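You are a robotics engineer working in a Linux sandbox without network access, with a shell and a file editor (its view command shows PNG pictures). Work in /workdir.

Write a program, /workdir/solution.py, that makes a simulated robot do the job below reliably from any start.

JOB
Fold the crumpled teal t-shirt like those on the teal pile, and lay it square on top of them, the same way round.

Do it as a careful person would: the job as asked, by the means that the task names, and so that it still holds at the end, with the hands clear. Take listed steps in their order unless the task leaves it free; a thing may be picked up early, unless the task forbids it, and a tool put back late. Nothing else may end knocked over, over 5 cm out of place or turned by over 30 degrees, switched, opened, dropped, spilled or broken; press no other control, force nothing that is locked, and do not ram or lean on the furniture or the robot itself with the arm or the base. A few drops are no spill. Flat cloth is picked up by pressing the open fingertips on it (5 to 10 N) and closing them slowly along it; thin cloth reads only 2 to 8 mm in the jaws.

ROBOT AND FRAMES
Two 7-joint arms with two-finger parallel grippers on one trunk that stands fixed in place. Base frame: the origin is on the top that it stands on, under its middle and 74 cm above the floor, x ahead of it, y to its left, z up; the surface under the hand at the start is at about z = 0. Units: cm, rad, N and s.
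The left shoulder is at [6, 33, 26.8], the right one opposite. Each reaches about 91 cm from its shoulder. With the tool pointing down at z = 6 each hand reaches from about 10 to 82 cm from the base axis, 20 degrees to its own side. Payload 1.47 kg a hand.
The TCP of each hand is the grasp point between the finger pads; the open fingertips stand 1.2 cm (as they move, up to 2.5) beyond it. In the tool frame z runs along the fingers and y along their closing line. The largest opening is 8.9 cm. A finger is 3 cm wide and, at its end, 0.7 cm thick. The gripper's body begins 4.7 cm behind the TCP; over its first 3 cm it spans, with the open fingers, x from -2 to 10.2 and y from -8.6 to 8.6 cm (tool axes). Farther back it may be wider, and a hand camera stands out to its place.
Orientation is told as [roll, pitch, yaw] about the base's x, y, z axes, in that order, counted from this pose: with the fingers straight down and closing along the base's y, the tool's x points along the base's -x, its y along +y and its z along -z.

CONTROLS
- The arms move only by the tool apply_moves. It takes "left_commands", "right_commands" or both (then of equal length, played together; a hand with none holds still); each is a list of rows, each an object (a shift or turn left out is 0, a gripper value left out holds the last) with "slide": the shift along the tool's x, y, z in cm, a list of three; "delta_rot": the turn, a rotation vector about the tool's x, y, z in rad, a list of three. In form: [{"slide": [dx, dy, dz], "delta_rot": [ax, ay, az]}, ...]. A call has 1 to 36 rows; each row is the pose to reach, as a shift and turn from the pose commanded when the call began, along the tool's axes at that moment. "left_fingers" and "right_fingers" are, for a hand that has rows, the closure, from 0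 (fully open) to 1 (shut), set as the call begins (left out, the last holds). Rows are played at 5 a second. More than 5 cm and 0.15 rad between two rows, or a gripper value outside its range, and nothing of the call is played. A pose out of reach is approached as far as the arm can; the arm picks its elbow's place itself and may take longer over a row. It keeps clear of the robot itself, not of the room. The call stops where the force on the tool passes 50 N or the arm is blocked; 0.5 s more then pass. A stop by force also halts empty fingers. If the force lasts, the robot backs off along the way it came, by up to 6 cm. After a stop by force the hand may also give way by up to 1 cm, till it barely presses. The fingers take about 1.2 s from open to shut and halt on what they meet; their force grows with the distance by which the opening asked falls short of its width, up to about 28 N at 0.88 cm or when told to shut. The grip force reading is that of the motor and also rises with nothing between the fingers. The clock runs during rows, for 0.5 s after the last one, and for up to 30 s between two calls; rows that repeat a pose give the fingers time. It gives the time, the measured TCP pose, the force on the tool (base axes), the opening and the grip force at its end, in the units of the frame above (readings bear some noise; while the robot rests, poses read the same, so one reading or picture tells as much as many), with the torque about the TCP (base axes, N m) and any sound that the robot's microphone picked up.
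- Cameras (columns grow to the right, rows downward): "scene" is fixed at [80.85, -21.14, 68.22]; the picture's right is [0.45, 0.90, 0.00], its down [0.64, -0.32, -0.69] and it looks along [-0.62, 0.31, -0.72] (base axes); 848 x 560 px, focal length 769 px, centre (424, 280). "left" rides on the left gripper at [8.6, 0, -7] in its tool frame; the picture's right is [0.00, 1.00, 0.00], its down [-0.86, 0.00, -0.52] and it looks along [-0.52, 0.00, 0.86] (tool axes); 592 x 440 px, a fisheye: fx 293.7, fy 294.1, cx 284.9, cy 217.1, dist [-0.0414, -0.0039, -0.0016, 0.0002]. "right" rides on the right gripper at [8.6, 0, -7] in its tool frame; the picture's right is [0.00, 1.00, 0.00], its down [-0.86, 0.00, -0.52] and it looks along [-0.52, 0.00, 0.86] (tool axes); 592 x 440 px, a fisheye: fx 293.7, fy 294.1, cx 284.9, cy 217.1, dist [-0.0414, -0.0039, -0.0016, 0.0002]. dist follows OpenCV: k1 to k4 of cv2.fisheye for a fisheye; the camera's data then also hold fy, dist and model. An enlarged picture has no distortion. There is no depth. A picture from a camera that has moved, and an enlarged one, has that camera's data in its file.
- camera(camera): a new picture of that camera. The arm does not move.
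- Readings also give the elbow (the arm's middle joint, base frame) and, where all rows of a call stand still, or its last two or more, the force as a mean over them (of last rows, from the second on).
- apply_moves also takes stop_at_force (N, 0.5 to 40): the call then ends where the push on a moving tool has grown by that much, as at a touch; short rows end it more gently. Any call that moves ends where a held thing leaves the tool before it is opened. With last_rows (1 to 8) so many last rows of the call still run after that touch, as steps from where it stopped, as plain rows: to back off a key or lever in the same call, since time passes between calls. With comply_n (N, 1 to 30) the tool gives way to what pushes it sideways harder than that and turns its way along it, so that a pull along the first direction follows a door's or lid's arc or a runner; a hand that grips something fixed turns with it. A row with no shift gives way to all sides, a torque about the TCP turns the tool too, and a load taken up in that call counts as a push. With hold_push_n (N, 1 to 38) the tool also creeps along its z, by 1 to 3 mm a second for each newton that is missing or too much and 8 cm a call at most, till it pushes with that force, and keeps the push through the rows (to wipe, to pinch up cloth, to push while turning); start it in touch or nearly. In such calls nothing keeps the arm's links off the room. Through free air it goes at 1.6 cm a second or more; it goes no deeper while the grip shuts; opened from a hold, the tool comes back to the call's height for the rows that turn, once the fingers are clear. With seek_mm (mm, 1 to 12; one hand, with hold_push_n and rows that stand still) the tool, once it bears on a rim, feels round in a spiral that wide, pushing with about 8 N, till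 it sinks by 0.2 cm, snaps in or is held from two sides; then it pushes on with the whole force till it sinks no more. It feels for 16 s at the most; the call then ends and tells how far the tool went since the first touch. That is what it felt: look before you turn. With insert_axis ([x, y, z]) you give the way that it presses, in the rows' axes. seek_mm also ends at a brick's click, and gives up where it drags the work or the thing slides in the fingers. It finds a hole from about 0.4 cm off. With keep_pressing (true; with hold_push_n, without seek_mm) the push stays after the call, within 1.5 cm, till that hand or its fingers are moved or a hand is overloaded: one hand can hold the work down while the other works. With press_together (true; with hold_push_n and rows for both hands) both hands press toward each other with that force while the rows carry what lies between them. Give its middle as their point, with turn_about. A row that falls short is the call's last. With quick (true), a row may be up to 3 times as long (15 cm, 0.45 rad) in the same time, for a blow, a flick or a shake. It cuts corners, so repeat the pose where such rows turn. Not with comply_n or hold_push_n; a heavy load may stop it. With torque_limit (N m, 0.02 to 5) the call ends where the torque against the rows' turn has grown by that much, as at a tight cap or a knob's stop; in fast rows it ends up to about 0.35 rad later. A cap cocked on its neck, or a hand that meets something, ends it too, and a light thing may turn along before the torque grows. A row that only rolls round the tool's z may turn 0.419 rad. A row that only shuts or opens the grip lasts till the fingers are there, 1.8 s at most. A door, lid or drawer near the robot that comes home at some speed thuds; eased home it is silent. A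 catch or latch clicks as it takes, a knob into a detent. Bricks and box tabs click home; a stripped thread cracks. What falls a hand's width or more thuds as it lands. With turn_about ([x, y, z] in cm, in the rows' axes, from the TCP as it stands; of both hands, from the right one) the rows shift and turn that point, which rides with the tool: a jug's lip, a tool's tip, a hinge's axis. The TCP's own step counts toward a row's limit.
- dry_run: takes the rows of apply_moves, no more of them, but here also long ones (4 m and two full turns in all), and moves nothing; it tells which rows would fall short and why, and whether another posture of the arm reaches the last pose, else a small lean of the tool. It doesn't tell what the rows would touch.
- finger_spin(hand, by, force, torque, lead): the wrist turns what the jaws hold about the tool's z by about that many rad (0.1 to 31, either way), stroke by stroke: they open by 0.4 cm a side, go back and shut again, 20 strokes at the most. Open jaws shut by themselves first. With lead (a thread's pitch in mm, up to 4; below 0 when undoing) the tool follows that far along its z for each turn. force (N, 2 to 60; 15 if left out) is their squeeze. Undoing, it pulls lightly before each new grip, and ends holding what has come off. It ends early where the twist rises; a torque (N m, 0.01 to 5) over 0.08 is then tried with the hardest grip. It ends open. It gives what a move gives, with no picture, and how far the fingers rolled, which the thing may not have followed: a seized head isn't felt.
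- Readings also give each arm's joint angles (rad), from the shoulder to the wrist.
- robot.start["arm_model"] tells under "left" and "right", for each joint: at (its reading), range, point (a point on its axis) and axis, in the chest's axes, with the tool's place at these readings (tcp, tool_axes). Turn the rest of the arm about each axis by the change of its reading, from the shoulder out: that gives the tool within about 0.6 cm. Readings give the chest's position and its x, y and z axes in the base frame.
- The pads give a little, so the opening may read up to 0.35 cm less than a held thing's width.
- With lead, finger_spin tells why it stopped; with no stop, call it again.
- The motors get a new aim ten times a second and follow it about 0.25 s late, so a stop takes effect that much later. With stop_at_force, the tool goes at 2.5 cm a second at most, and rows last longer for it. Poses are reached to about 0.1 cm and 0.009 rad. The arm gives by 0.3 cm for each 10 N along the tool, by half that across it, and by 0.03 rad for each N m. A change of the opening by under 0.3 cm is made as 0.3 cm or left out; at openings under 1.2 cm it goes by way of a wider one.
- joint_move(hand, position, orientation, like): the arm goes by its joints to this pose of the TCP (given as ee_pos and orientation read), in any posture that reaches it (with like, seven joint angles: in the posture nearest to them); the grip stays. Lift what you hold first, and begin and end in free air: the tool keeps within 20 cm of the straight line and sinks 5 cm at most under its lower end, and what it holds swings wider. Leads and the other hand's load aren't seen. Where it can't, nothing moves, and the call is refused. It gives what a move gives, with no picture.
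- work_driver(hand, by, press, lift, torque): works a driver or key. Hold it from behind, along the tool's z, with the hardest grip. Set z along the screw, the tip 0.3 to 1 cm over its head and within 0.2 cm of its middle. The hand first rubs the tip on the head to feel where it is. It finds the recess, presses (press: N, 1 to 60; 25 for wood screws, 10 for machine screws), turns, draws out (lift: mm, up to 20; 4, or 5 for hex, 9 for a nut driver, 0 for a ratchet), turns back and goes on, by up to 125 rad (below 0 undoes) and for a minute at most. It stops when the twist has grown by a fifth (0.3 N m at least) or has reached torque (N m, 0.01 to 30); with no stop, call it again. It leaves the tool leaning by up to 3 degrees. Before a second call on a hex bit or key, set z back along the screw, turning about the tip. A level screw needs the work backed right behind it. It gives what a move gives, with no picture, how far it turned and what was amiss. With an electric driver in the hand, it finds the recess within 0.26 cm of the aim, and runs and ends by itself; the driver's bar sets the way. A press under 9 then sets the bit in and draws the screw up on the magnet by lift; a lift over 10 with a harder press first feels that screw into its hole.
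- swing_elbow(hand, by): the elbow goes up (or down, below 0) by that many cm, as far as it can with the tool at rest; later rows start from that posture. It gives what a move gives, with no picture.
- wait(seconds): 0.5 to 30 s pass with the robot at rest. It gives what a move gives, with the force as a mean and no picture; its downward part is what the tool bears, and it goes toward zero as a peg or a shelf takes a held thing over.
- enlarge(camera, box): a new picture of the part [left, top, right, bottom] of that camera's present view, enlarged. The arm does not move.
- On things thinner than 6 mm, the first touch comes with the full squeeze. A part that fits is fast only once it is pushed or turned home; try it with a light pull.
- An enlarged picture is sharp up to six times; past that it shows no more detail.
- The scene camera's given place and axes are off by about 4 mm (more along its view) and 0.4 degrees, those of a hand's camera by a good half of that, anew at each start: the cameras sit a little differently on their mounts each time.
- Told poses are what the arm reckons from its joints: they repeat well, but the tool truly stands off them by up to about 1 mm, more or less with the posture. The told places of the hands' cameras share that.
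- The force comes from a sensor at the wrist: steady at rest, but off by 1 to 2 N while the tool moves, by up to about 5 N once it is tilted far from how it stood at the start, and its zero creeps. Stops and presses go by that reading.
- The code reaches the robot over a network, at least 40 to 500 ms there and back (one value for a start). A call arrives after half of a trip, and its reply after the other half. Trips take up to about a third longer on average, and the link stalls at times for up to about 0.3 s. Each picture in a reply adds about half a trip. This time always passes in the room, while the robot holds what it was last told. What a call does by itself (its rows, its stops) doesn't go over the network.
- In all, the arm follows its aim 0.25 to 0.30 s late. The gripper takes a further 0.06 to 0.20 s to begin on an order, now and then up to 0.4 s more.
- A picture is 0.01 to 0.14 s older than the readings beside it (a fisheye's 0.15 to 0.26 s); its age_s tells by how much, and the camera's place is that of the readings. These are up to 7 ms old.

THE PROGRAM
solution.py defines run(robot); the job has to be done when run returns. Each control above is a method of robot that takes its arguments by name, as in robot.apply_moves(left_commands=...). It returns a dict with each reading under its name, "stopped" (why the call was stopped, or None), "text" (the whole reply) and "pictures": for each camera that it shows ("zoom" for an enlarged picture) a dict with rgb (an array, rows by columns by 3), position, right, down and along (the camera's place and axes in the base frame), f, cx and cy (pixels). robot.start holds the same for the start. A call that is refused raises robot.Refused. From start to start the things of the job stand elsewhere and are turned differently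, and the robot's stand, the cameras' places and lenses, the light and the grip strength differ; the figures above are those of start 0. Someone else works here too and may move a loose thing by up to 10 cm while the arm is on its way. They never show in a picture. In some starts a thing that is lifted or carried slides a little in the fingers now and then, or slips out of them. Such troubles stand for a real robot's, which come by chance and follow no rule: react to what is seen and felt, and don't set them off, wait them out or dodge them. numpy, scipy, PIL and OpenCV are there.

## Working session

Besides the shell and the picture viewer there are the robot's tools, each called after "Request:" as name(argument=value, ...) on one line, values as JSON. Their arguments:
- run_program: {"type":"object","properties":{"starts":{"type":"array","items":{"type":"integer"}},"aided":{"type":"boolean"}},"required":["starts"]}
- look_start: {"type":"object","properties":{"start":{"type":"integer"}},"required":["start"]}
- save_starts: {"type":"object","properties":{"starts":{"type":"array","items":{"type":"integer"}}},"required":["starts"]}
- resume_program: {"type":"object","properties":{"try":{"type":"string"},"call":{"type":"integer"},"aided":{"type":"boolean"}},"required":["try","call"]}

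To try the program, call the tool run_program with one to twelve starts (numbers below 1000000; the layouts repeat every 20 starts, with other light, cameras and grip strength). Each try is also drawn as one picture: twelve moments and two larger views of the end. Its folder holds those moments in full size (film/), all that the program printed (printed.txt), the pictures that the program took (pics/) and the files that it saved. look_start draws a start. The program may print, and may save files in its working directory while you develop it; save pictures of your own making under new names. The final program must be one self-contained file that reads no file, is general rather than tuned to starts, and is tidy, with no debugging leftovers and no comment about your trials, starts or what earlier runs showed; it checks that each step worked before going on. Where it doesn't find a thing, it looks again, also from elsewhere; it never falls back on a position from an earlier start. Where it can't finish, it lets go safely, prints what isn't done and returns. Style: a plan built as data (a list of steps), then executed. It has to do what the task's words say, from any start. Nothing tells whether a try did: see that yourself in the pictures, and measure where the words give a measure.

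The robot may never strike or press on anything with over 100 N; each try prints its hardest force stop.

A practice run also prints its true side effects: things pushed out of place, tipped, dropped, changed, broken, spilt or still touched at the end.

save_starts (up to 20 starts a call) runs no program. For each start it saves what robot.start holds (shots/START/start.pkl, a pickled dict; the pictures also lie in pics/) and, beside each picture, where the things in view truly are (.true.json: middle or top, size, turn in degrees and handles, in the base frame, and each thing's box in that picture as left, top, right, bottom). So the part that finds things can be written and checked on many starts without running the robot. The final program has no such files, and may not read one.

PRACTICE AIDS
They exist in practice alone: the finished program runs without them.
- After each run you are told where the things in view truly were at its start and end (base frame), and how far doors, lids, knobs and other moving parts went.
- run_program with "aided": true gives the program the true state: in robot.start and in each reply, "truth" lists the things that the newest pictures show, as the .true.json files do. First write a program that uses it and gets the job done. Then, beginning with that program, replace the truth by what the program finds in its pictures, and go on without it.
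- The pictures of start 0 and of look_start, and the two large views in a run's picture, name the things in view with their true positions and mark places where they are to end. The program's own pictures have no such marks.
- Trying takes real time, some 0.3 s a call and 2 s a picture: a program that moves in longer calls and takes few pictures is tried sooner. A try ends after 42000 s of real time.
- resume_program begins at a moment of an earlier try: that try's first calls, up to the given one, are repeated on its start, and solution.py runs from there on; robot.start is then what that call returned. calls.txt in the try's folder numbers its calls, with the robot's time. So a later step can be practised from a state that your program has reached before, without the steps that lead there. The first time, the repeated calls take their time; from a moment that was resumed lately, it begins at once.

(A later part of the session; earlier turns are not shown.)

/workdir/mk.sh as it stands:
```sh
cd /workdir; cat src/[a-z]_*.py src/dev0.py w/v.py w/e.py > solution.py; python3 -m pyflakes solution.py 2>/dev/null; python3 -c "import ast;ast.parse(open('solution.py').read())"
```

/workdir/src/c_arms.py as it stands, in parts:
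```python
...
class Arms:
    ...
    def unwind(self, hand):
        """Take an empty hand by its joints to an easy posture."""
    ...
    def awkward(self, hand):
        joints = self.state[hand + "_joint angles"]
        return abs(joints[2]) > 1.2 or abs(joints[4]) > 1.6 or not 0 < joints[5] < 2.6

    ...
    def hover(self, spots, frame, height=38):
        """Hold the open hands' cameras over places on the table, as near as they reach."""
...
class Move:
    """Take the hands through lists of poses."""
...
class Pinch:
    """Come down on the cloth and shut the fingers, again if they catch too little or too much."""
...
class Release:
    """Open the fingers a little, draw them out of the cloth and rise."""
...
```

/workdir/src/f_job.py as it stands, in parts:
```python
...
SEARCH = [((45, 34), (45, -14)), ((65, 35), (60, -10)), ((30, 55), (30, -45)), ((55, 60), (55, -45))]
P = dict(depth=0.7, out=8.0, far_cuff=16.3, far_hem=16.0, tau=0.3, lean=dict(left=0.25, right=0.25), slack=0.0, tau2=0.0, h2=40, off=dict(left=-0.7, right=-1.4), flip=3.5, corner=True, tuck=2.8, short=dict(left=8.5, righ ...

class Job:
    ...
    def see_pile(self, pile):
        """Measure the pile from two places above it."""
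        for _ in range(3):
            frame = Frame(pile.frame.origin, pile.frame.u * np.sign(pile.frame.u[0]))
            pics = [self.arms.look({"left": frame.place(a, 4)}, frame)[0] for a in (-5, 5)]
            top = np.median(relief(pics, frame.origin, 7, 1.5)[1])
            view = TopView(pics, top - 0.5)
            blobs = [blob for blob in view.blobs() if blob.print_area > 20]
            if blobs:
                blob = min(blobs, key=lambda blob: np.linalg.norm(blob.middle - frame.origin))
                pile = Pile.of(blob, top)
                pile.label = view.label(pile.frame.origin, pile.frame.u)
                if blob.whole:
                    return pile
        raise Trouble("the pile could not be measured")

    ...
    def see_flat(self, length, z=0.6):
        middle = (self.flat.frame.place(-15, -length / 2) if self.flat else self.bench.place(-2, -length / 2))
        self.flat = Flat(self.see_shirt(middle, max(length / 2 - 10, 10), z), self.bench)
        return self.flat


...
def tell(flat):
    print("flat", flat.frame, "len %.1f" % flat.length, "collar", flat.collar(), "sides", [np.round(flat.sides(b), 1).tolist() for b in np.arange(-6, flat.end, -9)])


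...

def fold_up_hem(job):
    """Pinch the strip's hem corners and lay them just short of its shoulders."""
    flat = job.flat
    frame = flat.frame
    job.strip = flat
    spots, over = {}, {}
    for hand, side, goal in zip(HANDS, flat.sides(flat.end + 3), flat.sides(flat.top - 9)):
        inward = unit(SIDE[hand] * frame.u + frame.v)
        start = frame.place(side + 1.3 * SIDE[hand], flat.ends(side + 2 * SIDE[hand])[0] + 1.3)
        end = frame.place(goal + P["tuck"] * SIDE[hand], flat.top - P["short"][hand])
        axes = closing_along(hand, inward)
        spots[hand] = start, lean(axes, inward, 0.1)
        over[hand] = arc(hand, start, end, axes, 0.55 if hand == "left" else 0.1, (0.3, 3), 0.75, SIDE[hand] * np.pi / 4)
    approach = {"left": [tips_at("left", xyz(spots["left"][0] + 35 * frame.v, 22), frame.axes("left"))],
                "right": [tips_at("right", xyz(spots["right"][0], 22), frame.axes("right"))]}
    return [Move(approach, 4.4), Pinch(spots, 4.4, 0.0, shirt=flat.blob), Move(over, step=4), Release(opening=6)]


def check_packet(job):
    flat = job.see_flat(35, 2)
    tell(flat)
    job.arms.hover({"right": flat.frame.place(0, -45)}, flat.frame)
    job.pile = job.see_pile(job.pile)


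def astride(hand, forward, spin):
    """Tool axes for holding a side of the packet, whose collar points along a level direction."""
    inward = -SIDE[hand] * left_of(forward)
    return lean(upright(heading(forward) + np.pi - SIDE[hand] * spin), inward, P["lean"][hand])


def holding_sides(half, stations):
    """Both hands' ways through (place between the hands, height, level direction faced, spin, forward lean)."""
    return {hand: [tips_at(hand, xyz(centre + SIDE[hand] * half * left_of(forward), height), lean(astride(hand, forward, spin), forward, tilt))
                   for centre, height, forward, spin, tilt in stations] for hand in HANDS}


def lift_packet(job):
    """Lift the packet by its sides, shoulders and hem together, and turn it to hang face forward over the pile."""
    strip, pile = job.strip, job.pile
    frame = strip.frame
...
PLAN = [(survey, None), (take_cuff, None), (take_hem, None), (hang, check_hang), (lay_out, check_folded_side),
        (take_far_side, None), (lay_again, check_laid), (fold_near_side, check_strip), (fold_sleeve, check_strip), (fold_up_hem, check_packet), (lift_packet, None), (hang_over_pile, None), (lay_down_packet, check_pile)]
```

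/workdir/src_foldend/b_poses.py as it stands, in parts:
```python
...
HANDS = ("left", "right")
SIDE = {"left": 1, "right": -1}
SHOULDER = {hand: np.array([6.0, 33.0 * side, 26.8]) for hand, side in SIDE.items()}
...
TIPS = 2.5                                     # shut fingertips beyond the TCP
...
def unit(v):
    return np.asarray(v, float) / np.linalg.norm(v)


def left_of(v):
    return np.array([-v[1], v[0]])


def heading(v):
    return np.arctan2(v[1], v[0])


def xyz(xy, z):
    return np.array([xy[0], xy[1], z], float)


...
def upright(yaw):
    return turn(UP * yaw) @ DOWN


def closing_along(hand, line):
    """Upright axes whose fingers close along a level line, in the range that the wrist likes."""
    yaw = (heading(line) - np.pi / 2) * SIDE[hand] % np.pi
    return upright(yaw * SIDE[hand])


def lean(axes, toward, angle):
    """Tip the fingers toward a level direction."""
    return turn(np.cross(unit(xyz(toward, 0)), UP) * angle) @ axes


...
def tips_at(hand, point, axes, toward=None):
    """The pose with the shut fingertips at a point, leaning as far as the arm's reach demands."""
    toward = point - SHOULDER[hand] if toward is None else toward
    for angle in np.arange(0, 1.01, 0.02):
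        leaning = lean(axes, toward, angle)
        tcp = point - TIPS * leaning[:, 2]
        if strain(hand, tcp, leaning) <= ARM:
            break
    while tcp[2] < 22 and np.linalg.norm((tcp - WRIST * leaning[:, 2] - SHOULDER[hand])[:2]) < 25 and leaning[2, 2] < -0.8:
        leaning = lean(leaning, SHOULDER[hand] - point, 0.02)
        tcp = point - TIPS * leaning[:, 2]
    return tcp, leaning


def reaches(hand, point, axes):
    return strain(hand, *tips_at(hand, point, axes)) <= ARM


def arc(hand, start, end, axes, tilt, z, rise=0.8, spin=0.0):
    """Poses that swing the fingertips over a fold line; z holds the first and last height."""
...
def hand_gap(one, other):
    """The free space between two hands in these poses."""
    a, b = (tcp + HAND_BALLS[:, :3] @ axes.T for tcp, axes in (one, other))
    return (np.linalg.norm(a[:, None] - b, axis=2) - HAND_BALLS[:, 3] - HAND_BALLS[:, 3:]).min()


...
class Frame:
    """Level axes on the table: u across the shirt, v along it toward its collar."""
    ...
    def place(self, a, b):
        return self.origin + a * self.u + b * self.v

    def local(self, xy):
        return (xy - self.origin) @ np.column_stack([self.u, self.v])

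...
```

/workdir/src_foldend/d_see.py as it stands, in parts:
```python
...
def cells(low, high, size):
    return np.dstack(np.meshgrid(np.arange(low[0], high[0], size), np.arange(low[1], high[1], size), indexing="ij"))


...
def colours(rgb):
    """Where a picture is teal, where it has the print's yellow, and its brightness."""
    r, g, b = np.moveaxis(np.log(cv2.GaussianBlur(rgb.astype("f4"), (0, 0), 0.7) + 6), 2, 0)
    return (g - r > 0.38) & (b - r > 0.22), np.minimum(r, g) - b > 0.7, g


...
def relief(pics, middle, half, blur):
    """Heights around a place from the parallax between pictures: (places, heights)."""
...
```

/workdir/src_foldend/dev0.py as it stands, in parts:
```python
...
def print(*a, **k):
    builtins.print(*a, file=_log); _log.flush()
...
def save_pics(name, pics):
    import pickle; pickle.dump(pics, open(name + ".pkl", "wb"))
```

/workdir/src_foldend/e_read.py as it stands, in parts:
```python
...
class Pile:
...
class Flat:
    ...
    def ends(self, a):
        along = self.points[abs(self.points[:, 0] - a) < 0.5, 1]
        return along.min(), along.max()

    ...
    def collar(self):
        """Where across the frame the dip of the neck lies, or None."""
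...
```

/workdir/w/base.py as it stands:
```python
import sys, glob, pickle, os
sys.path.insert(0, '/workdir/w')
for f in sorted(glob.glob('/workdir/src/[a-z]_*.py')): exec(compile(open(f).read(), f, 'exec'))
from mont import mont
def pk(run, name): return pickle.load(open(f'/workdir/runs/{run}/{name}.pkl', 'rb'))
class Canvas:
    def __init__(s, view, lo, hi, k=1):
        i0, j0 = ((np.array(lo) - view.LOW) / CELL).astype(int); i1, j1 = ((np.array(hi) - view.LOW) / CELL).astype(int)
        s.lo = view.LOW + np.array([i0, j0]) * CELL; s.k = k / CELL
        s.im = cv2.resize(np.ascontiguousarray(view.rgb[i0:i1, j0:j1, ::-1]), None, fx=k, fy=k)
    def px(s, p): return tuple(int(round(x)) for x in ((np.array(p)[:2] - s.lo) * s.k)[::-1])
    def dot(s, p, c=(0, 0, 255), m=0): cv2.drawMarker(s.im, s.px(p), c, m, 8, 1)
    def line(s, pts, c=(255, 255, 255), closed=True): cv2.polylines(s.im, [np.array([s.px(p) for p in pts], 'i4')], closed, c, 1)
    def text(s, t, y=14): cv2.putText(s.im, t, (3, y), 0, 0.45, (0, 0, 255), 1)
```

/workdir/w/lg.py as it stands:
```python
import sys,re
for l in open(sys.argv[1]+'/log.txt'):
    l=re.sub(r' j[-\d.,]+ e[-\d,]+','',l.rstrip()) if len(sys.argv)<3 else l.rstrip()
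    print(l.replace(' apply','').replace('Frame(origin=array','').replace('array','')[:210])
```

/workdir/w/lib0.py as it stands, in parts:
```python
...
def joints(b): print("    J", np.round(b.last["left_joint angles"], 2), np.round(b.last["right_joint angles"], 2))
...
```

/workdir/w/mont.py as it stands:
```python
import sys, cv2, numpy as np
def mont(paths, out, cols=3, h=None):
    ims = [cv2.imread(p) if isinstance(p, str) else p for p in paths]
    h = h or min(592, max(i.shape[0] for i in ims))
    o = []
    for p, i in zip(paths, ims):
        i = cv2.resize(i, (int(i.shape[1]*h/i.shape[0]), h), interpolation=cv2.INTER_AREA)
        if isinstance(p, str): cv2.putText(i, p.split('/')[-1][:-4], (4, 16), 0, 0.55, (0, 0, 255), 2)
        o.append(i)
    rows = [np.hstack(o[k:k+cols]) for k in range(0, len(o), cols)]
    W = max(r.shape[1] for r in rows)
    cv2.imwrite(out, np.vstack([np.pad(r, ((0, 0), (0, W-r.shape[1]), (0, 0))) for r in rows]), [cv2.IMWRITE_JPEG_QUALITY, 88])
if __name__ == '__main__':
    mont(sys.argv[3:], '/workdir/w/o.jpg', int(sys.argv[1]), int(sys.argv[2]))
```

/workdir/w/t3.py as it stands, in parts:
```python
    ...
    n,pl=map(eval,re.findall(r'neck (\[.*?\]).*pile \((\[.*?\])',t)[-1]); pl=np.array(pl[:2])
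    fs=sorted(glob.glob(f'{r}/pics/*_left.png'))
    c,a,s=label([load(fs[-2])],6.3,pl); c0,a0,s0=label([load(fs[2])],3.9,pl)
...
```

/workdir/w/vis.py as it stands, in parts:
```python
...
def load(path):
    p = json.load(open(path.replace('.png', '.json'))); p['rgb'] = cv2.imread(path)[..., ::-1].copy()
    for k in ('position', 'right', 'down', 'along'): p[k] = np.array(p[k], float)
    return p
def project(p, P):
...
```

View /workdir/w/o.jpg

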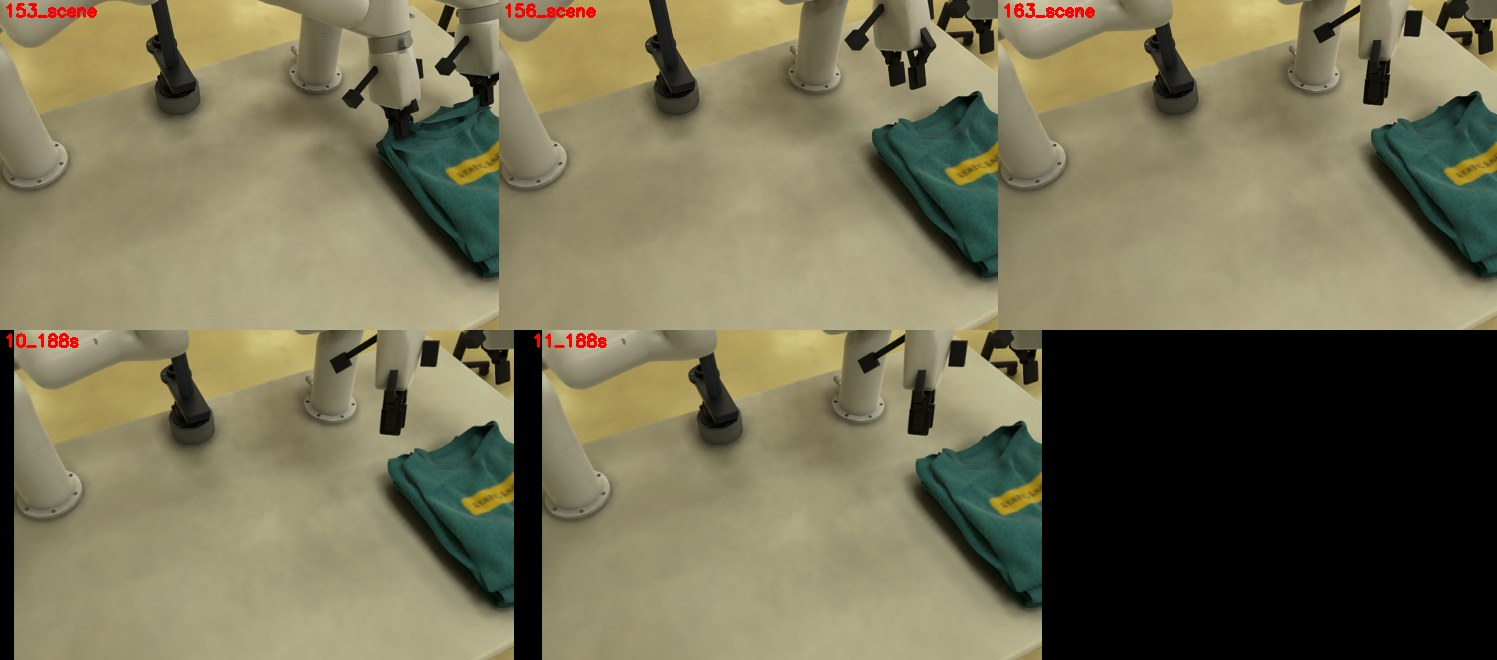

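```bash
cd /workdir && python3 - <<'E'
s=open('src/f_job.py').read()
i=s.index("def fold_up_hem"); j=s.index("PLAN =")
new='''def fold_up_hem(job):
    """Pinch the strip's hem corners, draw it to where both hands reach its shoulders, and lay the hem just short of them."""
    flat = job.flat
    frame = flat.frame
    back = 0
    while np.linalg.norm(frame.place(0, flat.top - back) - SHOULDER["right"][:2]) > P["reach"] and back < 8:
        back += 0.5
    sides = flat.sides(flat.end + 3)
    middle, half = np.mean(flat.sides(flat.top - 9)), np.ptp(sides) / 2 - P["tuck"]
    print("back", back, "half", half)
    spots, over = {}, {}
    for hand, side in zip(HANDS, sides):
        inward = unit(SIDE[hand] * frame.u + frame.v)
        start = frame.place(side + 1.3 * SIDE[hand], flat.ends(side + 2 * SIDE[hand])[0] + 1.3)
        end = frame.place(middle - SIDE[hand] * half, flat.top - back - P["short"][hand])
        axes = closing_along(hand, inward)
        spots[hand] = start, lean(axes, inward, 0.1)
        start = start - back * frame.v
        over[hand] = [tips_at(hand, xyz(start, 1), axes)] + arc(hand, start, end, axes, 0.55 if hand == "left" else 0.1, (1, 3), 0.75, SIDE[hand] * P["spin"])
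    approach = {"left": [tips_at("left", xyz(spots["left"][0] + 35 * frame.v, 22), frame.axes("left"))],
                "right": [tips_at("right", xyz(spots["right"][0], 22), frame.axes("right"))]}
    return [Move(approach, 4.4), Pinch(spots, 4.4, 0.0, shirt=flat.blob), Move(over, step=4), Release(opening=6)]


def check_packet(job):
    flat = job.see_flat(35, 1.2)
    tell(flat)


def astride(forward):
    """Tool axes for holding an edge that lies square to a level direction."""
    return upright(heading(forward) + np.pi / 2)


def holding_shoulders(stations):
    """Both hands' ways through (place between the hands, height, level direction faced, forward lean)."""
    return {hand: [tips_at(hand, xyz(centre + SIDE[hand] * P["half"] * left_of(forward), height), lean(astride(forward), forward, tilt))
                   for centre, height, forward, tilt in stations] for hand in HANDS}


def lift_packet(job):
    """Lift the packet by its shoulders and hem together, and turn it to hang face forward over the pile."""
    flat, arms = job.flat, job.arms
    frame = flat.frame
    arms.hover({"right": frame.place(0, -45)}, frame)
    pile = job.pile = job.see_pile(job.pile)
    u, v = pile.frame.u, frame.v
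    across = {hand: flat.collar() - SIDE[hand] * P["half"] for hand in HANDS}
    places = {hand: frame.place(a, flat.ends(a + SIDE[hand])[1] + 0.8 - P["jaw"] / 2) for hand, a in across.items()}
    middle, above = sum(places.values()) / 2 - P["sweep"] * v, pile.frame.place(0, -3)
    print("places", places)
    stations = [(middle - 2 * v, 10, v, 0), (middle - 10 * v, 24, v, 0), (middle - 12 * v + 3 * u, 35, unit(3 * v + u), 0),
                ((middle + above) / 2 + 2 * u, 38, unit(v + 3 * u), 0), (above, 38, u, 0.2)]
    return [Move({"left": [tips_at("left", xyz(places["left"] + 6 * u, 24), upright(heading(v) + 0.8))],
                  "right": [tips_at("right", xyz(places["right"] - 10 * v + 4 * u, 24), upright(heading(v) - 4))]}, P["jaw"]),
            Pinch({hand: (places[hand], lean(astride(v), -v, 0.13)) for hand in HANDS}, P["jaw"], 0.0,
                  sweep=dict.fromkeys(HANDS, -P["sweep"] * v), shirt=flat.blob),
            Move(holding_shoulders(stations), rest=3)]


def over_pile(job, path):
    """The hands' ways through (distance short of the pile's fold, height above its top, forward lean)."""
    pile = job.pile
    frame = Frame(pile.frame.place(pile.length / 2, 0), pile.frame.u)
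    stations = []
    for short, height, tilt in path:
        while not reaches("right", xyz(frame.place(-short, -P["half"]), pile.top + height), lean(astride(frame.u), frame.u, tilt)):
            short += 0.25
        stations.append((frame.place(-short, 0), pile.top + height, frame.u, tilt))
    return holding_shoulders(stations)


def lay_down_packet(job):
    return [Move(over_pile(job, [(-1, 30, 0.4)]), rest=6),
            Move(over_pile(job, [(-1, 26, 0.4), (5, 22.5, 0.3), (12, 17.5, 0.3), (20, 11, 0.3), (26, 6.5, 0.4), (P["stop"], 3.2, 0.55)]), step=3),
            Release(opening=P["open"])]


def check_pile(job):
    job.arms.unwind("right")
    pile = job.see_pile(job.pile)
    print("end", pile)


'''
s=s[:i]+new+s[j:]
s=s.replace("(hang_over_pile, None), ","")
i=s.index("P = dict"); j=s.index("\n",i)
s=s[:i]+'P = dict(depth=0.7, out=8.0, far_cuff=16.5, far_hem=15.7, tau=0.3, tau2=0.0, h2=40, off=dict(left=0.0, right=-2.0), flip=3.5, tuck=2.6, short=dict(left=9.0, right=10.5), reach=76.5, half=10.7, jaw=8.0, open=4.5, spin=0.785, stretch=0.7, drag=1.05, sweep=3.5, stop=30)'+s[j:]
open('src/f_job.py','w').write(s)
s=open('src/b_poses.py').read()
s=s.replace("np.arange(0, 1.01, 0.02)","np.arange(0, 1.11, 0.02)")
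open('src/b_poses.py','w').write(s)
E
cat > w/v.py <<'E'
def vary():
    del PLAN[:10]
def resume(job):
    check_packet(job)
E
sh mk.sh
cat > w/t4.py <<'E'
exec(open('/workdir/w/base.py').read())
v=np.array([0,1.]);u=np.array([1.,0])
for c in ((47,45),(47,50),(42,50),(47,35),(37,45)):
    class J: pile=Pile(Frame(np.array(c,float),u),35,27.8,3.9)
    w=over_pile(J,[(-1,30,.4),(-1,26,.4),(12,17.5,.3),(30,3.2,.55)])
    print(c,[(np.round(r[0]+TIPS*r[1][:,2],1).tolist(),round(float(np.arccos(-r[1][2,2])),2),round(float(hand_gap(l,r)),1)) for l,r in zip(w['left'],w['right'])], np.round(w['left'][-1][1][:,2],2))
E
python3 w/t4.py
```

```text
(47, 45) [([65.5, 34.3, 33.9], 1.32, 11.0), ([65.5, 34.3, 29.9], 1.25, 10.9), ([52.5, 34.3, 21.4], 0.64, 9.7), ([34.5, 34.3, 7.1], 0.55, 6.4)] [ 0.52  0.   -0.85]
(47, 50) [([59.2, 39.3, 33.9], 1.34, 11.2), ([60.0, 39.3, 29.9], 1.34, 11.2), ([52.5, 39.3, 21.4], 0.84, 10.5), ([34.5, 39.3, 7.1], 0.64, 7.7)] [ 0.52  0.   -0.85]
(42, 50) [([59.2, 39.3, 33.9], 1.34, 11.2), ([60.0, 39.3, 29.9], 1.34, 11.2), ([47.5, 39.3, 21.4], 0.71, 10.3), ([29.5, 39.3, 7.1], 0.61, 7.4)] [ 0.52  0.   -0.85]
(47, 35) [([65.5, 24.3, 33.9], 0.83, 9.6), ([65.5, 24.3, 29.9], 0.78, 9.2), ([52.5, 24.3, 21.4], 0.36, 6.9), ([34.5, 24.3, 7.1], 0.55, 7.0)] [ 0.31 -0.1  -0.95]
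(37, 45) [([55.5, 34.3, 33.9], 0.89, 10.4), ([55.5, 34.3, 29.9], 0.83, 10.2), ([42.5, 34.3, 21.4], 0.46, 8.4), ([24.5, 34.3, 7.1], 0.55, 6.8)] [ 0.47 -0.07 -0.88]
```

Request:
resume_program(try="runs/027_start80", call=101, aided=true)

```text
start 80: the program ran to its end; ended at 192 s after 29 calls; force stops 0; side effects: none; picture: runs/030_start80/film.png
truly, at the start (base frame, cm): teal t-shirt middle [47.2, 4.0, 2.0], its own corners (two of the hem, then the upper outer ends) [[60.3, 6.1, 0.2], [56.1, 9.0, 0.2], [55.6, 5.8, 0.5], [50.9, 10.1, 6.8]], the middle of its top edge [44.0, -20.5, 0.8], 26% lying open; folded teal t-shirt middle [47.0, 45.0, 2.9], turned 91.0 degrees; folded teal t-shirt middle [46.4, 45.7, 0.9], turned 89.0 degrees
truly, at the end (base frame, cm): teal t-shirt middle [47.6, 44.5, 5.4], its own corners (two of the hem, then the upper outer ends) [[32.7, 36.4, 6.3], [32.4, 52.7, 5.2], [45.2, 41.8, 4.4], [45.8, 47.1, 5.4]], the middle of its top edge [31.6, 45.3, 4.8], 27% lying open; folded teal t-shirt middle [47.0, 45.0, 2.9], turned 91.0 degrees; folded teal t-shirt middle [46.4, 45.7, 0.9], turned 89.0 degrees
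```

```bash
cd /workdir && cat > w/fin.py <<'E'
"""fin.py runs...: final pile, ortho-rectified by its own relief, pile box (true centre) and +-2.5 box; prints edges"""
exec(open('/workdir/w/base.py').read())
from vis import load
import re
ims=[]
for r in sys.argv[1:]:
    log=open(f'{r}/log.txt').read()
    if '\nend ' not in log: print(r,'no end'); continue
    ps=pickle.load(open(sorted(glob.glob(f'{r}/pile*.pkl'))[-1],'rb')) if glob.glob(f'{r}/pile*.pkl') else [load(f) for f in sorted(glob.glob(f'{r}/pics/*_left.png'))[-2:]]
    t=re.findall(r'TRUTH.* neck (\[.*?\]) open \S+ top (\S+) pile \((\[.*?\]), (\S+)\)',log)
    if t: neck,top,c,yaw=map(eval,t[-1]); c=np.array(c[:2]); a=np.radians(yaw-90)
    else:
        m=re.findall(r'\npile .*?origin=array\((\[.*?\])\), u=array\((\[.*?\])\)','\n'+log)[0]; c,u=np.array(eval(m[0])),eval(m[1]); a=heading(u); neck=None; top=0
    F=Frame(c,np.array([np.cos(a),np.sin(a)]))
    g=cells((-23,-19),(23,19),0.125); xy=c+g[...,:1]*F.u+g[...,1:]*F.v
    hxy,h=relief(ps,c,24,0.8)
    H=map_coordinates(h,np.moveaxis((xy-hxy[0,0])/0.125,2,0),order=0,mode='nearest')
    Z=np.interp(g[...,0],[-17,-10,0,17],[4.6,5.5,5.8,6.0])
    w=np.clip((g[...,0]+3)/6,0,1)[...,None]
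    L=[cv2.remap(p['rgb'],*project(p,np.dstack([xy,Z])),cv2.INTER_CUBIC) for p in ps]
    im=np.where(g[...,:1]<0,L[0],L[-1]); teal,yel,_=colours(im)
    m=cv2.morphologyEx((teal|yel).astype('u1'),cv2.MORPH_CLOSE,np.ones((7,7)))>0; m=cv2.morphologyEx(m.astype('u1'),cv2.MORPH_OPEN,np.ones((3,3)))>0
    p=g[m]; lo,hi=p.min(0),p.max(0); core=cv2.erode(m.astype('u1'),np.ones((49,49)))>0
    print(r[5:],'u %.1f..%.1f (%.1f) v %.1f..%.1f (%.1f) fill %.2f'%(lo[0],hi[0],hi[0]-lo[0],lo[1],hi[1],hi[1]-lo[1],m.sum()*0.125**2/np.prod(hi-lo)),'h',np.percentile(H[core],[10,50,90]).round(1),'top',top,'neck',neck and F.local(np.array(neck[:2])).round(1))
    im=np.ascontiguousarray(np.clip(im*(np.array([65,145,130])/np.median(im[teal],0)),0,255).astype('u1')[...,::-1])
    for e,col in ((0,(255,255,255)),(2.5,(0,0,255))):
        cv2.rectangle(im,(int((19-14-e)*8),int((23-17.2-e)*8)),(int((19+14+e)*8),int((23+17.8+e)*8)),col,1)
    cv2.putText(im,r[5:],(4,14),0,0.5,(0,0,255),1); ims.append(im)
mont(ims,'/workdir/w/o.jpg',6,368)
E
python3 - <<'E'
s=open('/workdir/src/f_job.py').read()
s=s.replace("                if blob.whole:\n                    return pile","                if blob.whole:\n                    save_pics(\"pile%03d\" % self.arms.robot.n, pics)\n                    return pile")
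open('/workdir/src/f_job.py','w').write(s)
E
python3 w/fin.py runs/028_start80 runs/030_start80 runs/022_start86; python3 w/lg.py runs/030_start80 j | tail -9 | head -4
```

```text
028_start80 u -16.9..17.4 (34.2) v -14.9..14.0 (28.9) fill 0.92 h [5.2 6.8 9.2] top 9.6 neck [-12.2   0.5]
030_start80 u -17.4..17.2 (34.6) v -14.8..13.8 (28.5) fill 0.93 h [5.6 6.8 7.8] top 9.0 neck [-15.4   0.6]
022_start86 u -18.5..19.8 (38.2) v -15.8..16.0 (31.8) fill 0.87 h [4.4 6.  6.8] top 8.8 neck [-17.5   0.5]
#20 t=179 33.5,55.6,9.1 o-0.55,-0.00,1.57 F-0.1,-0.1,0.2 w4.48 g0 j0.3,-0.6,-1.4,2.9,-0.7,0.1,-2.1 e-8,42,52 | 33.5,34.3,9.0 o-0.56,0.00,1.57 F0.8,-0.2,-0.5 w4.52 g0 j1.8,1.2,-1.0,1.0,0.5,1.0,2.7 e3,-4,33
#21 t=181 31.3,55.6,20.5 o-0.55,-0.01,1.57 F0.5,0.3,0.3 w4.48 g0 j0.2,-1.4,-1.1,2.8,-1.0,1.0,-1.7 e-21,43,34 | 31.4,34.3,20.4 o-0.56,0.00,1.57 F0.2,-0.2,-0.7 w4.52 g0 j1.8,1.1,-1.0,1.0,0.4,1.2,2.7 e4,-6,38
#23 t=182 31.4,55.6,20.4 o-0.55,-0.00,1.57 F0.0,-0.2,-0.1 w4.48 g0 j0.2,-1.4,-1.1,2.8,-1.0,1.0,-1.7 e-21,43,34 | 31.5,34.2,25.0 o-0.56,0.00,1.57 F0.5,-0.1,-0.3 w4.52 g0 j1.8,1.1,-1.0,0.8,0.4,1.3,2.7 e5,-6,39
#24 t=186 joint 31.4,55.6,20.4 o-0.55,-0.00,1.57 F0.0,0.1,-0.1 w4.48 g0 j0.2,-1.4,-1.1,2.8,-1.0,1.0,-1.7 e-21,43,34 | 25.4,18.4,31.9 o-0.00,0.00,-1.57 F0.4,0.0,-0.4 w4.52 g0 j1.2,0.3,0.1,1.5,-0.0,1.4,-0.4 e11,-
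```

View /workdir/w/o.jpg

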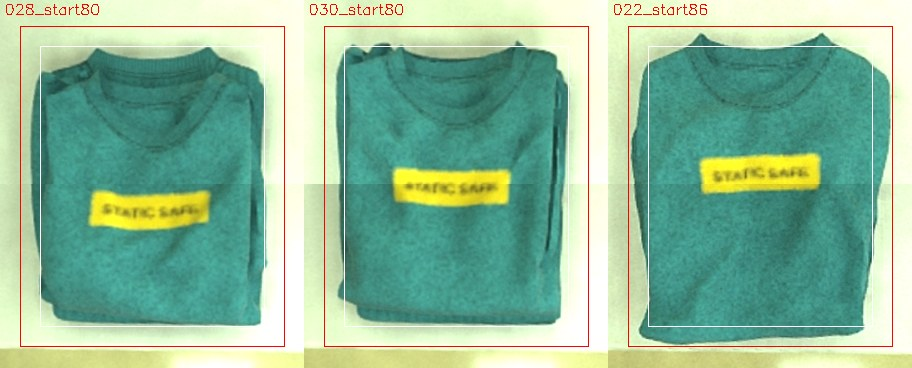

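```bash
cd /workdir && cat > w/v.py <<'E'
def vary():
    pass
E
python3 - <<'E'
s=open('/workdir/src/c_arms.py').read()
s=s.replace("return abs(joints[2]) > 1.2 or","return abs(joints[1]) > 1.2 or abs(joints[2]) > 1.2 or")
open('/workdir/src/c_arms.py','w').write(s)
E
sh mk.sh
```

```text
(no output)
```

Request:
run_program(starts=[101,104,107,108,111,112,118,119,100,102,103,106], aided=true)

```text
start 101: the program ran to its end; ended at 156 s after 93 calls; force stops 0; side effects: none; picture: runs/031_start101/film.png
truly, at the start (base frame, cm): teal t-shirt middle [46.5, -11.9, 2.0], its own corners (two of the hem, then the upper outer ends) [[59.4, -9.2, 0.2], [55.0, -6.4, 0.2], [54.7, -9.7, 0.5], [49.8, -5.6, 6.8]], the middle of its top edge [44.5, -36.6, 0.8], 26% lying open; folded teal t-shirt middle [42.0, 34.9, 2.9], turned 91.0 degrees; folded teal t-shirt middle [41.4, 35.7, 0.9], turned 89.0 degrees
truly, at the end (base frame, cm): teal t-shirt middle [42.9, -17.1, 0.8], its own corners (two of the hem, then the upper outer ends) [[49.1, -53.2, 1.2], [34.7, -51.3, 1.9], [44.4, -1.7, 2.4], [39.1, 1.5, 0.8]], the middle of its top edge [42.7, 13.1, 0.2], 55% lying open; laundry tote middle [9.0, -70.0, 4.3], turned 0.0 degrees
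TROUBLE fold_up_hem a pose is out of reach

start 104: the program ran to its end; ended at 174 s after 122 calls; force stops 0; side effects: shirt is still touched; picture: runs/031_start104/film.png
truly, at the start (base frame, cm): teal t-shirt middle [47.1, 2.4, 2.0], its own corners (two of the hem, then the upper outer ends) [[60.2, 3.5, 0.2], [56.3, 6.8, 0.2], [55.5, 3.6, 0.5], [51.2, 8.2, 6.8]], the middle of its top edge [41.9, -21.8, 0.8], 26% lying open
truly, at the end (base frame, cm): teal t-shirt middle [46.0, 3.4, 4.3], its own corners (two of the hem, then the upper outer ends) [[51.7, 10.5, 17.9], [37.2, 11.4, 9.1], [50.3, 6.5, 6.6], [39.3, 10.3, 3.6]], the middle of its top edge [45.4, 12.9, 13.6], 20% lying open; folded teal t-shirt middle [47.0, 50.0, 2.9], turned 91.0 degrees; folded teal t-shirt middle [46.4, 50.7, 0.9], turned 89.0 degrees
TROUBLE lift_packet a pose is out of reach

start 107: the program ran to its end; ended at 100 s after 72 calls; force stops 0; side effects: none; picture: runs/031_start107/film.png
truly, at the start (base frame, cm): teal t-shirt middle [49.2, -9.0, 2.0], its own corners (two of the hem, then the upper outer ends) [[62.4, -8.9, 0.2], [58.7, -5.4, 0.2], [57.7, -8.5, 0.5], [53.7, -3.5, 6.8]], the middle of its top edge [42.3, -32.8, 0.8], 26% lying open; folded teal t-shirt middle [47.0, 35.0, 2.9], turned 91.0 degrees; folded teal t-shirt middle [46.4, 35.7, 0.9], turned 89.0 degrees
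truly, at the end (base frame, cm): teal t-shirt middle [42.9, -20.3, 0.6], its own corners (two of the hem, then the upper outer ends) [[16.8, 3.2, 0.2], [21.8, -38.8, 0.2], [49.4, -46.7, 2.7], [45.2, 13.9, 1.2]], the middle of its top edge [33.9, -21.8, 0.6], 62% lying open; folded teal t-shirt middle [47.0, 35.0, 2.9], turned 91.0 degrees; folded teal t-shirt middle [46.4, 35.7, 0.9], turned 89.0 degrees
TROUBLE lay_again the shirt does not lie spread out face down

start 108: the program ran to its end; ended at 212 s after 126 calls; force stops 0; side effects: shirt is still touched; picture: runs/031_start108/film.png
truly, at the start (base frame, cm): teal t-shirt middle [43.0, 5.1, 2.0], its own corners (two of the hem, then the upper outer ends) [[55.2, 10.2, 0.2], [50.4, 12.1, 0.2], [50.7, 8.8, 0.5], [45.1, 11.9, 6.8]], the middle of its top edge [45.5, -19.5, 0.8], 26% lying open
truly, at the end (base frame, cm): teal t-shirt middle [43.6, 49.0, 6.0], its own corners (two of the hem, then the upper outer ends) [[31.9, 42.9, 10.3], [29.8, 58.8, 9.8], [40.5, 46.4, 4.4], [41.2, 53.7, 6.2]], the middle of its top edge [32.9, 50.4, 9.3], 24% lying open; folded teal t-shirt middle [42.0, 49.9, 2.9], turned 91.0 degrees; folded teal t-shirt middle [41.4, 50.7, 0.9], turned 89.0 degrees
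TROUBLE lay_down_packet a move was stopped: stopped in row 1 (left hand): the arm was blocked (arm near the other arm); the commanded pose is now the measured one

start 111: the program ran to its end; ended at 188 s after 122 calls; force stops 0; side effects: shirt is still touched; picture: runs/031_start111/film.png
truly, at the start (base frame, cm): teal t-shirt middle [44.0, 2.6, 2.0], its own corners (two of the hem, then the upper outer ends) [[57.2, 3.2, 0.2], [53.3, 6.6, 0.2], [52.5, 3.5, 0.5], [48.2, 8.3, 6.8]], the middle of its top edge [38.1, -21.4, 0.8], 26% lying open; folded teal t-shirt middle [42.0, 44.9, 2.9], turned 91.0 degrees; folded teal t-shirt middle [41.4, 45.7, 0.9], turned 89.0 degrees
truly, at the end (base frame, cm): teal t-shirt middle [45.6, 2.7, 5.5], its own corners (two of the hem, then the upper outer ends) [[50.7, 7.2, 17.7], [35.4, 9.1, 13.4], [48.0, 6.3, 7.7], [39.0, 9.1, 7.1]], the middle of its top edge [43.8, 10.5, 17.3], 19% lying open; folded teal t-shirt middle [42.0, 44.9, 2.9], turned 91.0 degrees; folded teal t-shirt middle [41.4, 45.7, 0.9], turned 89.0 degrees
TROUBLE lift_packet a pose is out of reach

start 112: the program ran to its end; ended at 203 s after 123 calls; force stops 0; side effects: shirt is still touched; picture: runs/031_start112/film.png
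truly, at the start (base frame, cm): teal t-shirt middle [43.6, -1.8, 2.0], its own corners (two of the hem, then the upper outer ends) [[56.6, 0.2, 0.2], [52.4, 3.2, 0.2], [51.9, -0.1, 0.5], [47.2, 4.3, 6.8]], the middle of its top edge [40.2, -26.3, 0.8], 26% lying open; folded teal t-shirt middle [37.0, 44.9, 2.9], turned 91.0 degrees; folded teal t-shirt middle [36.4, 45.7, 0.9], turned 89.0 degrees
truly, at the end (base frame, cm): teal t-shirt middle [39.2, 45.4, 6.1], its own corners (two of the hem, then the upper outer ends) [[27.7, 38.0, 12.1], [25.7, 51.0, 12.8], [37.8, 41.2, 4.3], [37.8, 48.5, 4.9]], the middle of its top edge [27.6, 45.0, 11.3], 24% lying open; folded teal t-shirt middle [37.0, 44.9, 2.9], turned 91.0 degrees; folded teal t-shirt middle [36.4, 45.7, 0.9], turned 89.0 degrees
TROUBLE lay_down_packet a move was stopped: stopped in row 1 (left hand): the arm was blocked (arm near the other arm); the commanded pose is now the measured one

start 118: the program ran to its end; ended at 192 s after 120 calls; force stops 0; side effects: shirt is still touched; picture: runs/031_start118/film.png
truly, at the start (base frame, cm): teal t-shirt middle [48.4, 8.6, 2.0], its own corners (two of the hem, then the upper outer ends) [[61.6, 9.6, 0.2], [57.6, 12.9, 0.2], [56.8, 9.6, 0.5], [52.5, 14.3, 6.8]], the middle of its top edge [43.1, -15.6, 0.8], 26% lying open; folded teal t-shirt middle [47.0, 50.0, 2.9], turned 91.0 degrees; folded teal t-shirt middle [46.4, 50.7, 0.9], turned 89.0 degrees
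truly, at the end (base frame, cm): teal t-shirt middle [44.8, 3.3, 4.1], its own corners (two of the hem, then the upper outer ends) [[50.3, 10.4, 17.3], [38.1, 11.3, 11.6], [46.8, 5.5, 4.9], [40.0, 9.0, 4.7]], the middle of its top edge [43.8, 13.1, 13.4], 21% lying open; folded teal t-shirt middle [47.0, 50.0, 2.9], turned 91.0 degrees; folded teal t-shirt middle [46.4, 50.7, 0.9], turned 89.0 degrees
TROUBLE lift_packet a pose is out of reach

start 119: the program ran to its end; ended at 163 s after 119 calls; force stops 0; side effects: shirt is still touched; picture: runs/031_start119/film.png
truly, at the start (base frame, cm): teal t-shirt middle [41.6, 6.7, 2.0], its own corners (two of the hem, then the upper outer ends) [[54.1, 11.0, 0.2], [49.4, 13.2, 0.2], [49.5, 9.9, 0.5], [44.1, 13.3, 6.8]], the middle of its top edge [42.7, -18.0, 0.8], 26% lying open
truly, at the end (base frame, cm): teal t-shirt middle [45.3, 3.3, 7.8], its own corners (two of the hem, then the upper outer ends) [[51.9, 6.4, 23.0], [36.2, 7.3, 19.5], [48.8, 4.7, 11.9], [37.9, 8.2, 10.7]], the middle of its top edge [44.4, 9.4, 20.2], 15% lying open
TROUBLE lift_packet a pose is out of reach

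start 100: the program ran to its end; ended at 214 s after 129 calls; force stops 0; side effects: none; picture: runs/031_start100/film.png
truly, at the start (base frame, cm): teal t-shirt middle [47.2, 4.0, 2.0], its own corners (two of the hem, then the upper outer ends) [[60.3, 6.1, 0.2], [56.1, 9.0, 0.2], [55.6, 5.8, 0.5], [50.9, 10.1, 6.8]], the middle of its top edge [44.0, -20.5, 0.8], 26% lying open
truly, at the end (base frame, cm): teal t-shirt middle [47.4, 43.4, 5.3], its own corners (two of the hem, then the upper outer ends) [[30.4, 35.6, 4.6], [32.1, 51.4, 4.5], [50.4, 45.5, 4.4], [46.3, 41.6, 4.4]], the middle of its top edge [30.8, 45.1, 4.1], 29% lying open; folded teal t-shirt middle [47.0, 45.0, 2.9], turned 91.0 degrees; folded teal t-shirt middle [46.4, 45.7, 0.9], turned 89.0 degrees

start 102: the program ran to its end; ended at 223 s after 139 calls; force stops 0; side effects: none; picture: runs/031_start102/film.png
truly, at the start (base frame, cm): teal t-shirt middle [48.5, 1.2, 2.0], its own corners (two of the hem, then the upper outer ends) [[61.0, 5.4, 0.2], [56.3, 7.6, 0.2], [56.4, 4.3, 0.5], [51.0, 7.8, 6.8]], the middle of its top edge [49.3, -23.5, 0.8], 26% lying open
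truly, at the end (base frame, cm): teal t-shirt middle [47.7, 45.8, 5.3], its own corners (two of the hem, then the upper outer ends) [[32.5, 38.9, 4.6], [33.1, 54.8, 4.9], [47.7, 46.1, 4.5], [44.2, 47.7, 5.7]], the middle of its top edge [31.6, 44.5, 4.1], 28% lying open; folded teal t-shirt middle [47.0, 44.9, 2.9], turned 91.0 degrees; folded teal t-shirt middle [46.4, 45.7, 0.9], turned 89.0 degrees

start 103: the program ran to its end; ended at 182 s after 118 calls; force stops 0; side effects: shirt is still touched; picture: runs/031_start103/film.png
truly, at the start (base frame, cm): teal t-shirt middle [51.4, -4.4, 2.0], its own corners (two of the hem, then the upper outer ends) [[64.6, -3.5, 0.2], [60.6, -0.2, 0.2], [59.9, -3.4, 0.5], [55.6, 1.3, 6.8]], the middle of its top edge [46.0, -28.6, 0.8], 26% lying open; folded teal t-shirt middle [47.0, 45.0, 2.9], turned 91.0 degrees; folded teal t-shirt middle [46.4, 45.7, 0.9], turned 89.0 degrees
truly, at the end (base frame, cm): teal t-shirt middle [43.7, 2.6, 5.9], its own corners (two of the hem, then the upper outer ends) [[51.4, 7.7, 18.6], [33.2, 10.1, 17.1], [44.6, 5.9, 6.6], [41.7, 8.5, 9.7]], the middle of its top edge [40.0, 10.6, 16.6], 19% lying open; folded teal t-shirt middle [47.0, 45.0, 2.9], turned 91.0 degrees; folded teal t-shirt middle [46.4, 45.7, 0.9], turned 89.0 degrees
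TROUBLE lift_packet a pose is out of reach

start 106: the program ran to its end; ended at 165 s after 114 calls; force stops 0; side effects: shirt is still touched; picture: runs/031_start106/film.png
truly, at the start (base frame, cm): teal t-shirt middle [49.4, -3.4, 2.0], its own corners (two of the hem, then the upper outer ends) [[62.5, -1.5, 0.2], [58.3, 1.5, 0.2], [57.7, -1.7, 0.5], [53.1, 2.7, 6.8]], the middle of its top edge [45.8, -27.9, 0.8], 26% lying open; folded teal t-shirt middle [47.0, 45.0, 2.9], turned 91.0 degrees
truly, at the end (base frame, cm): teal t-shirt middle [43.7, 1.7, 4.3], its own corners (two of the hem, then the upper outer ends) [[51.7, 9.1, 15.3], [35.5, 13.1, 12.9], [31.2, 5.5, 3.9], [41.9, 8.2, 6.0]], the middle of its top edge [39.9, 11.6, 13.1], 22% lying open; folded teal t-shirt middle [47.0, 45.0, 2.9], turned 91.0 degrees; folded teal t-shirt middle [46.4, 45.7, 0.9], turned 89.0 degrees
TROUBLE lift_packet a pose is out of reach
```

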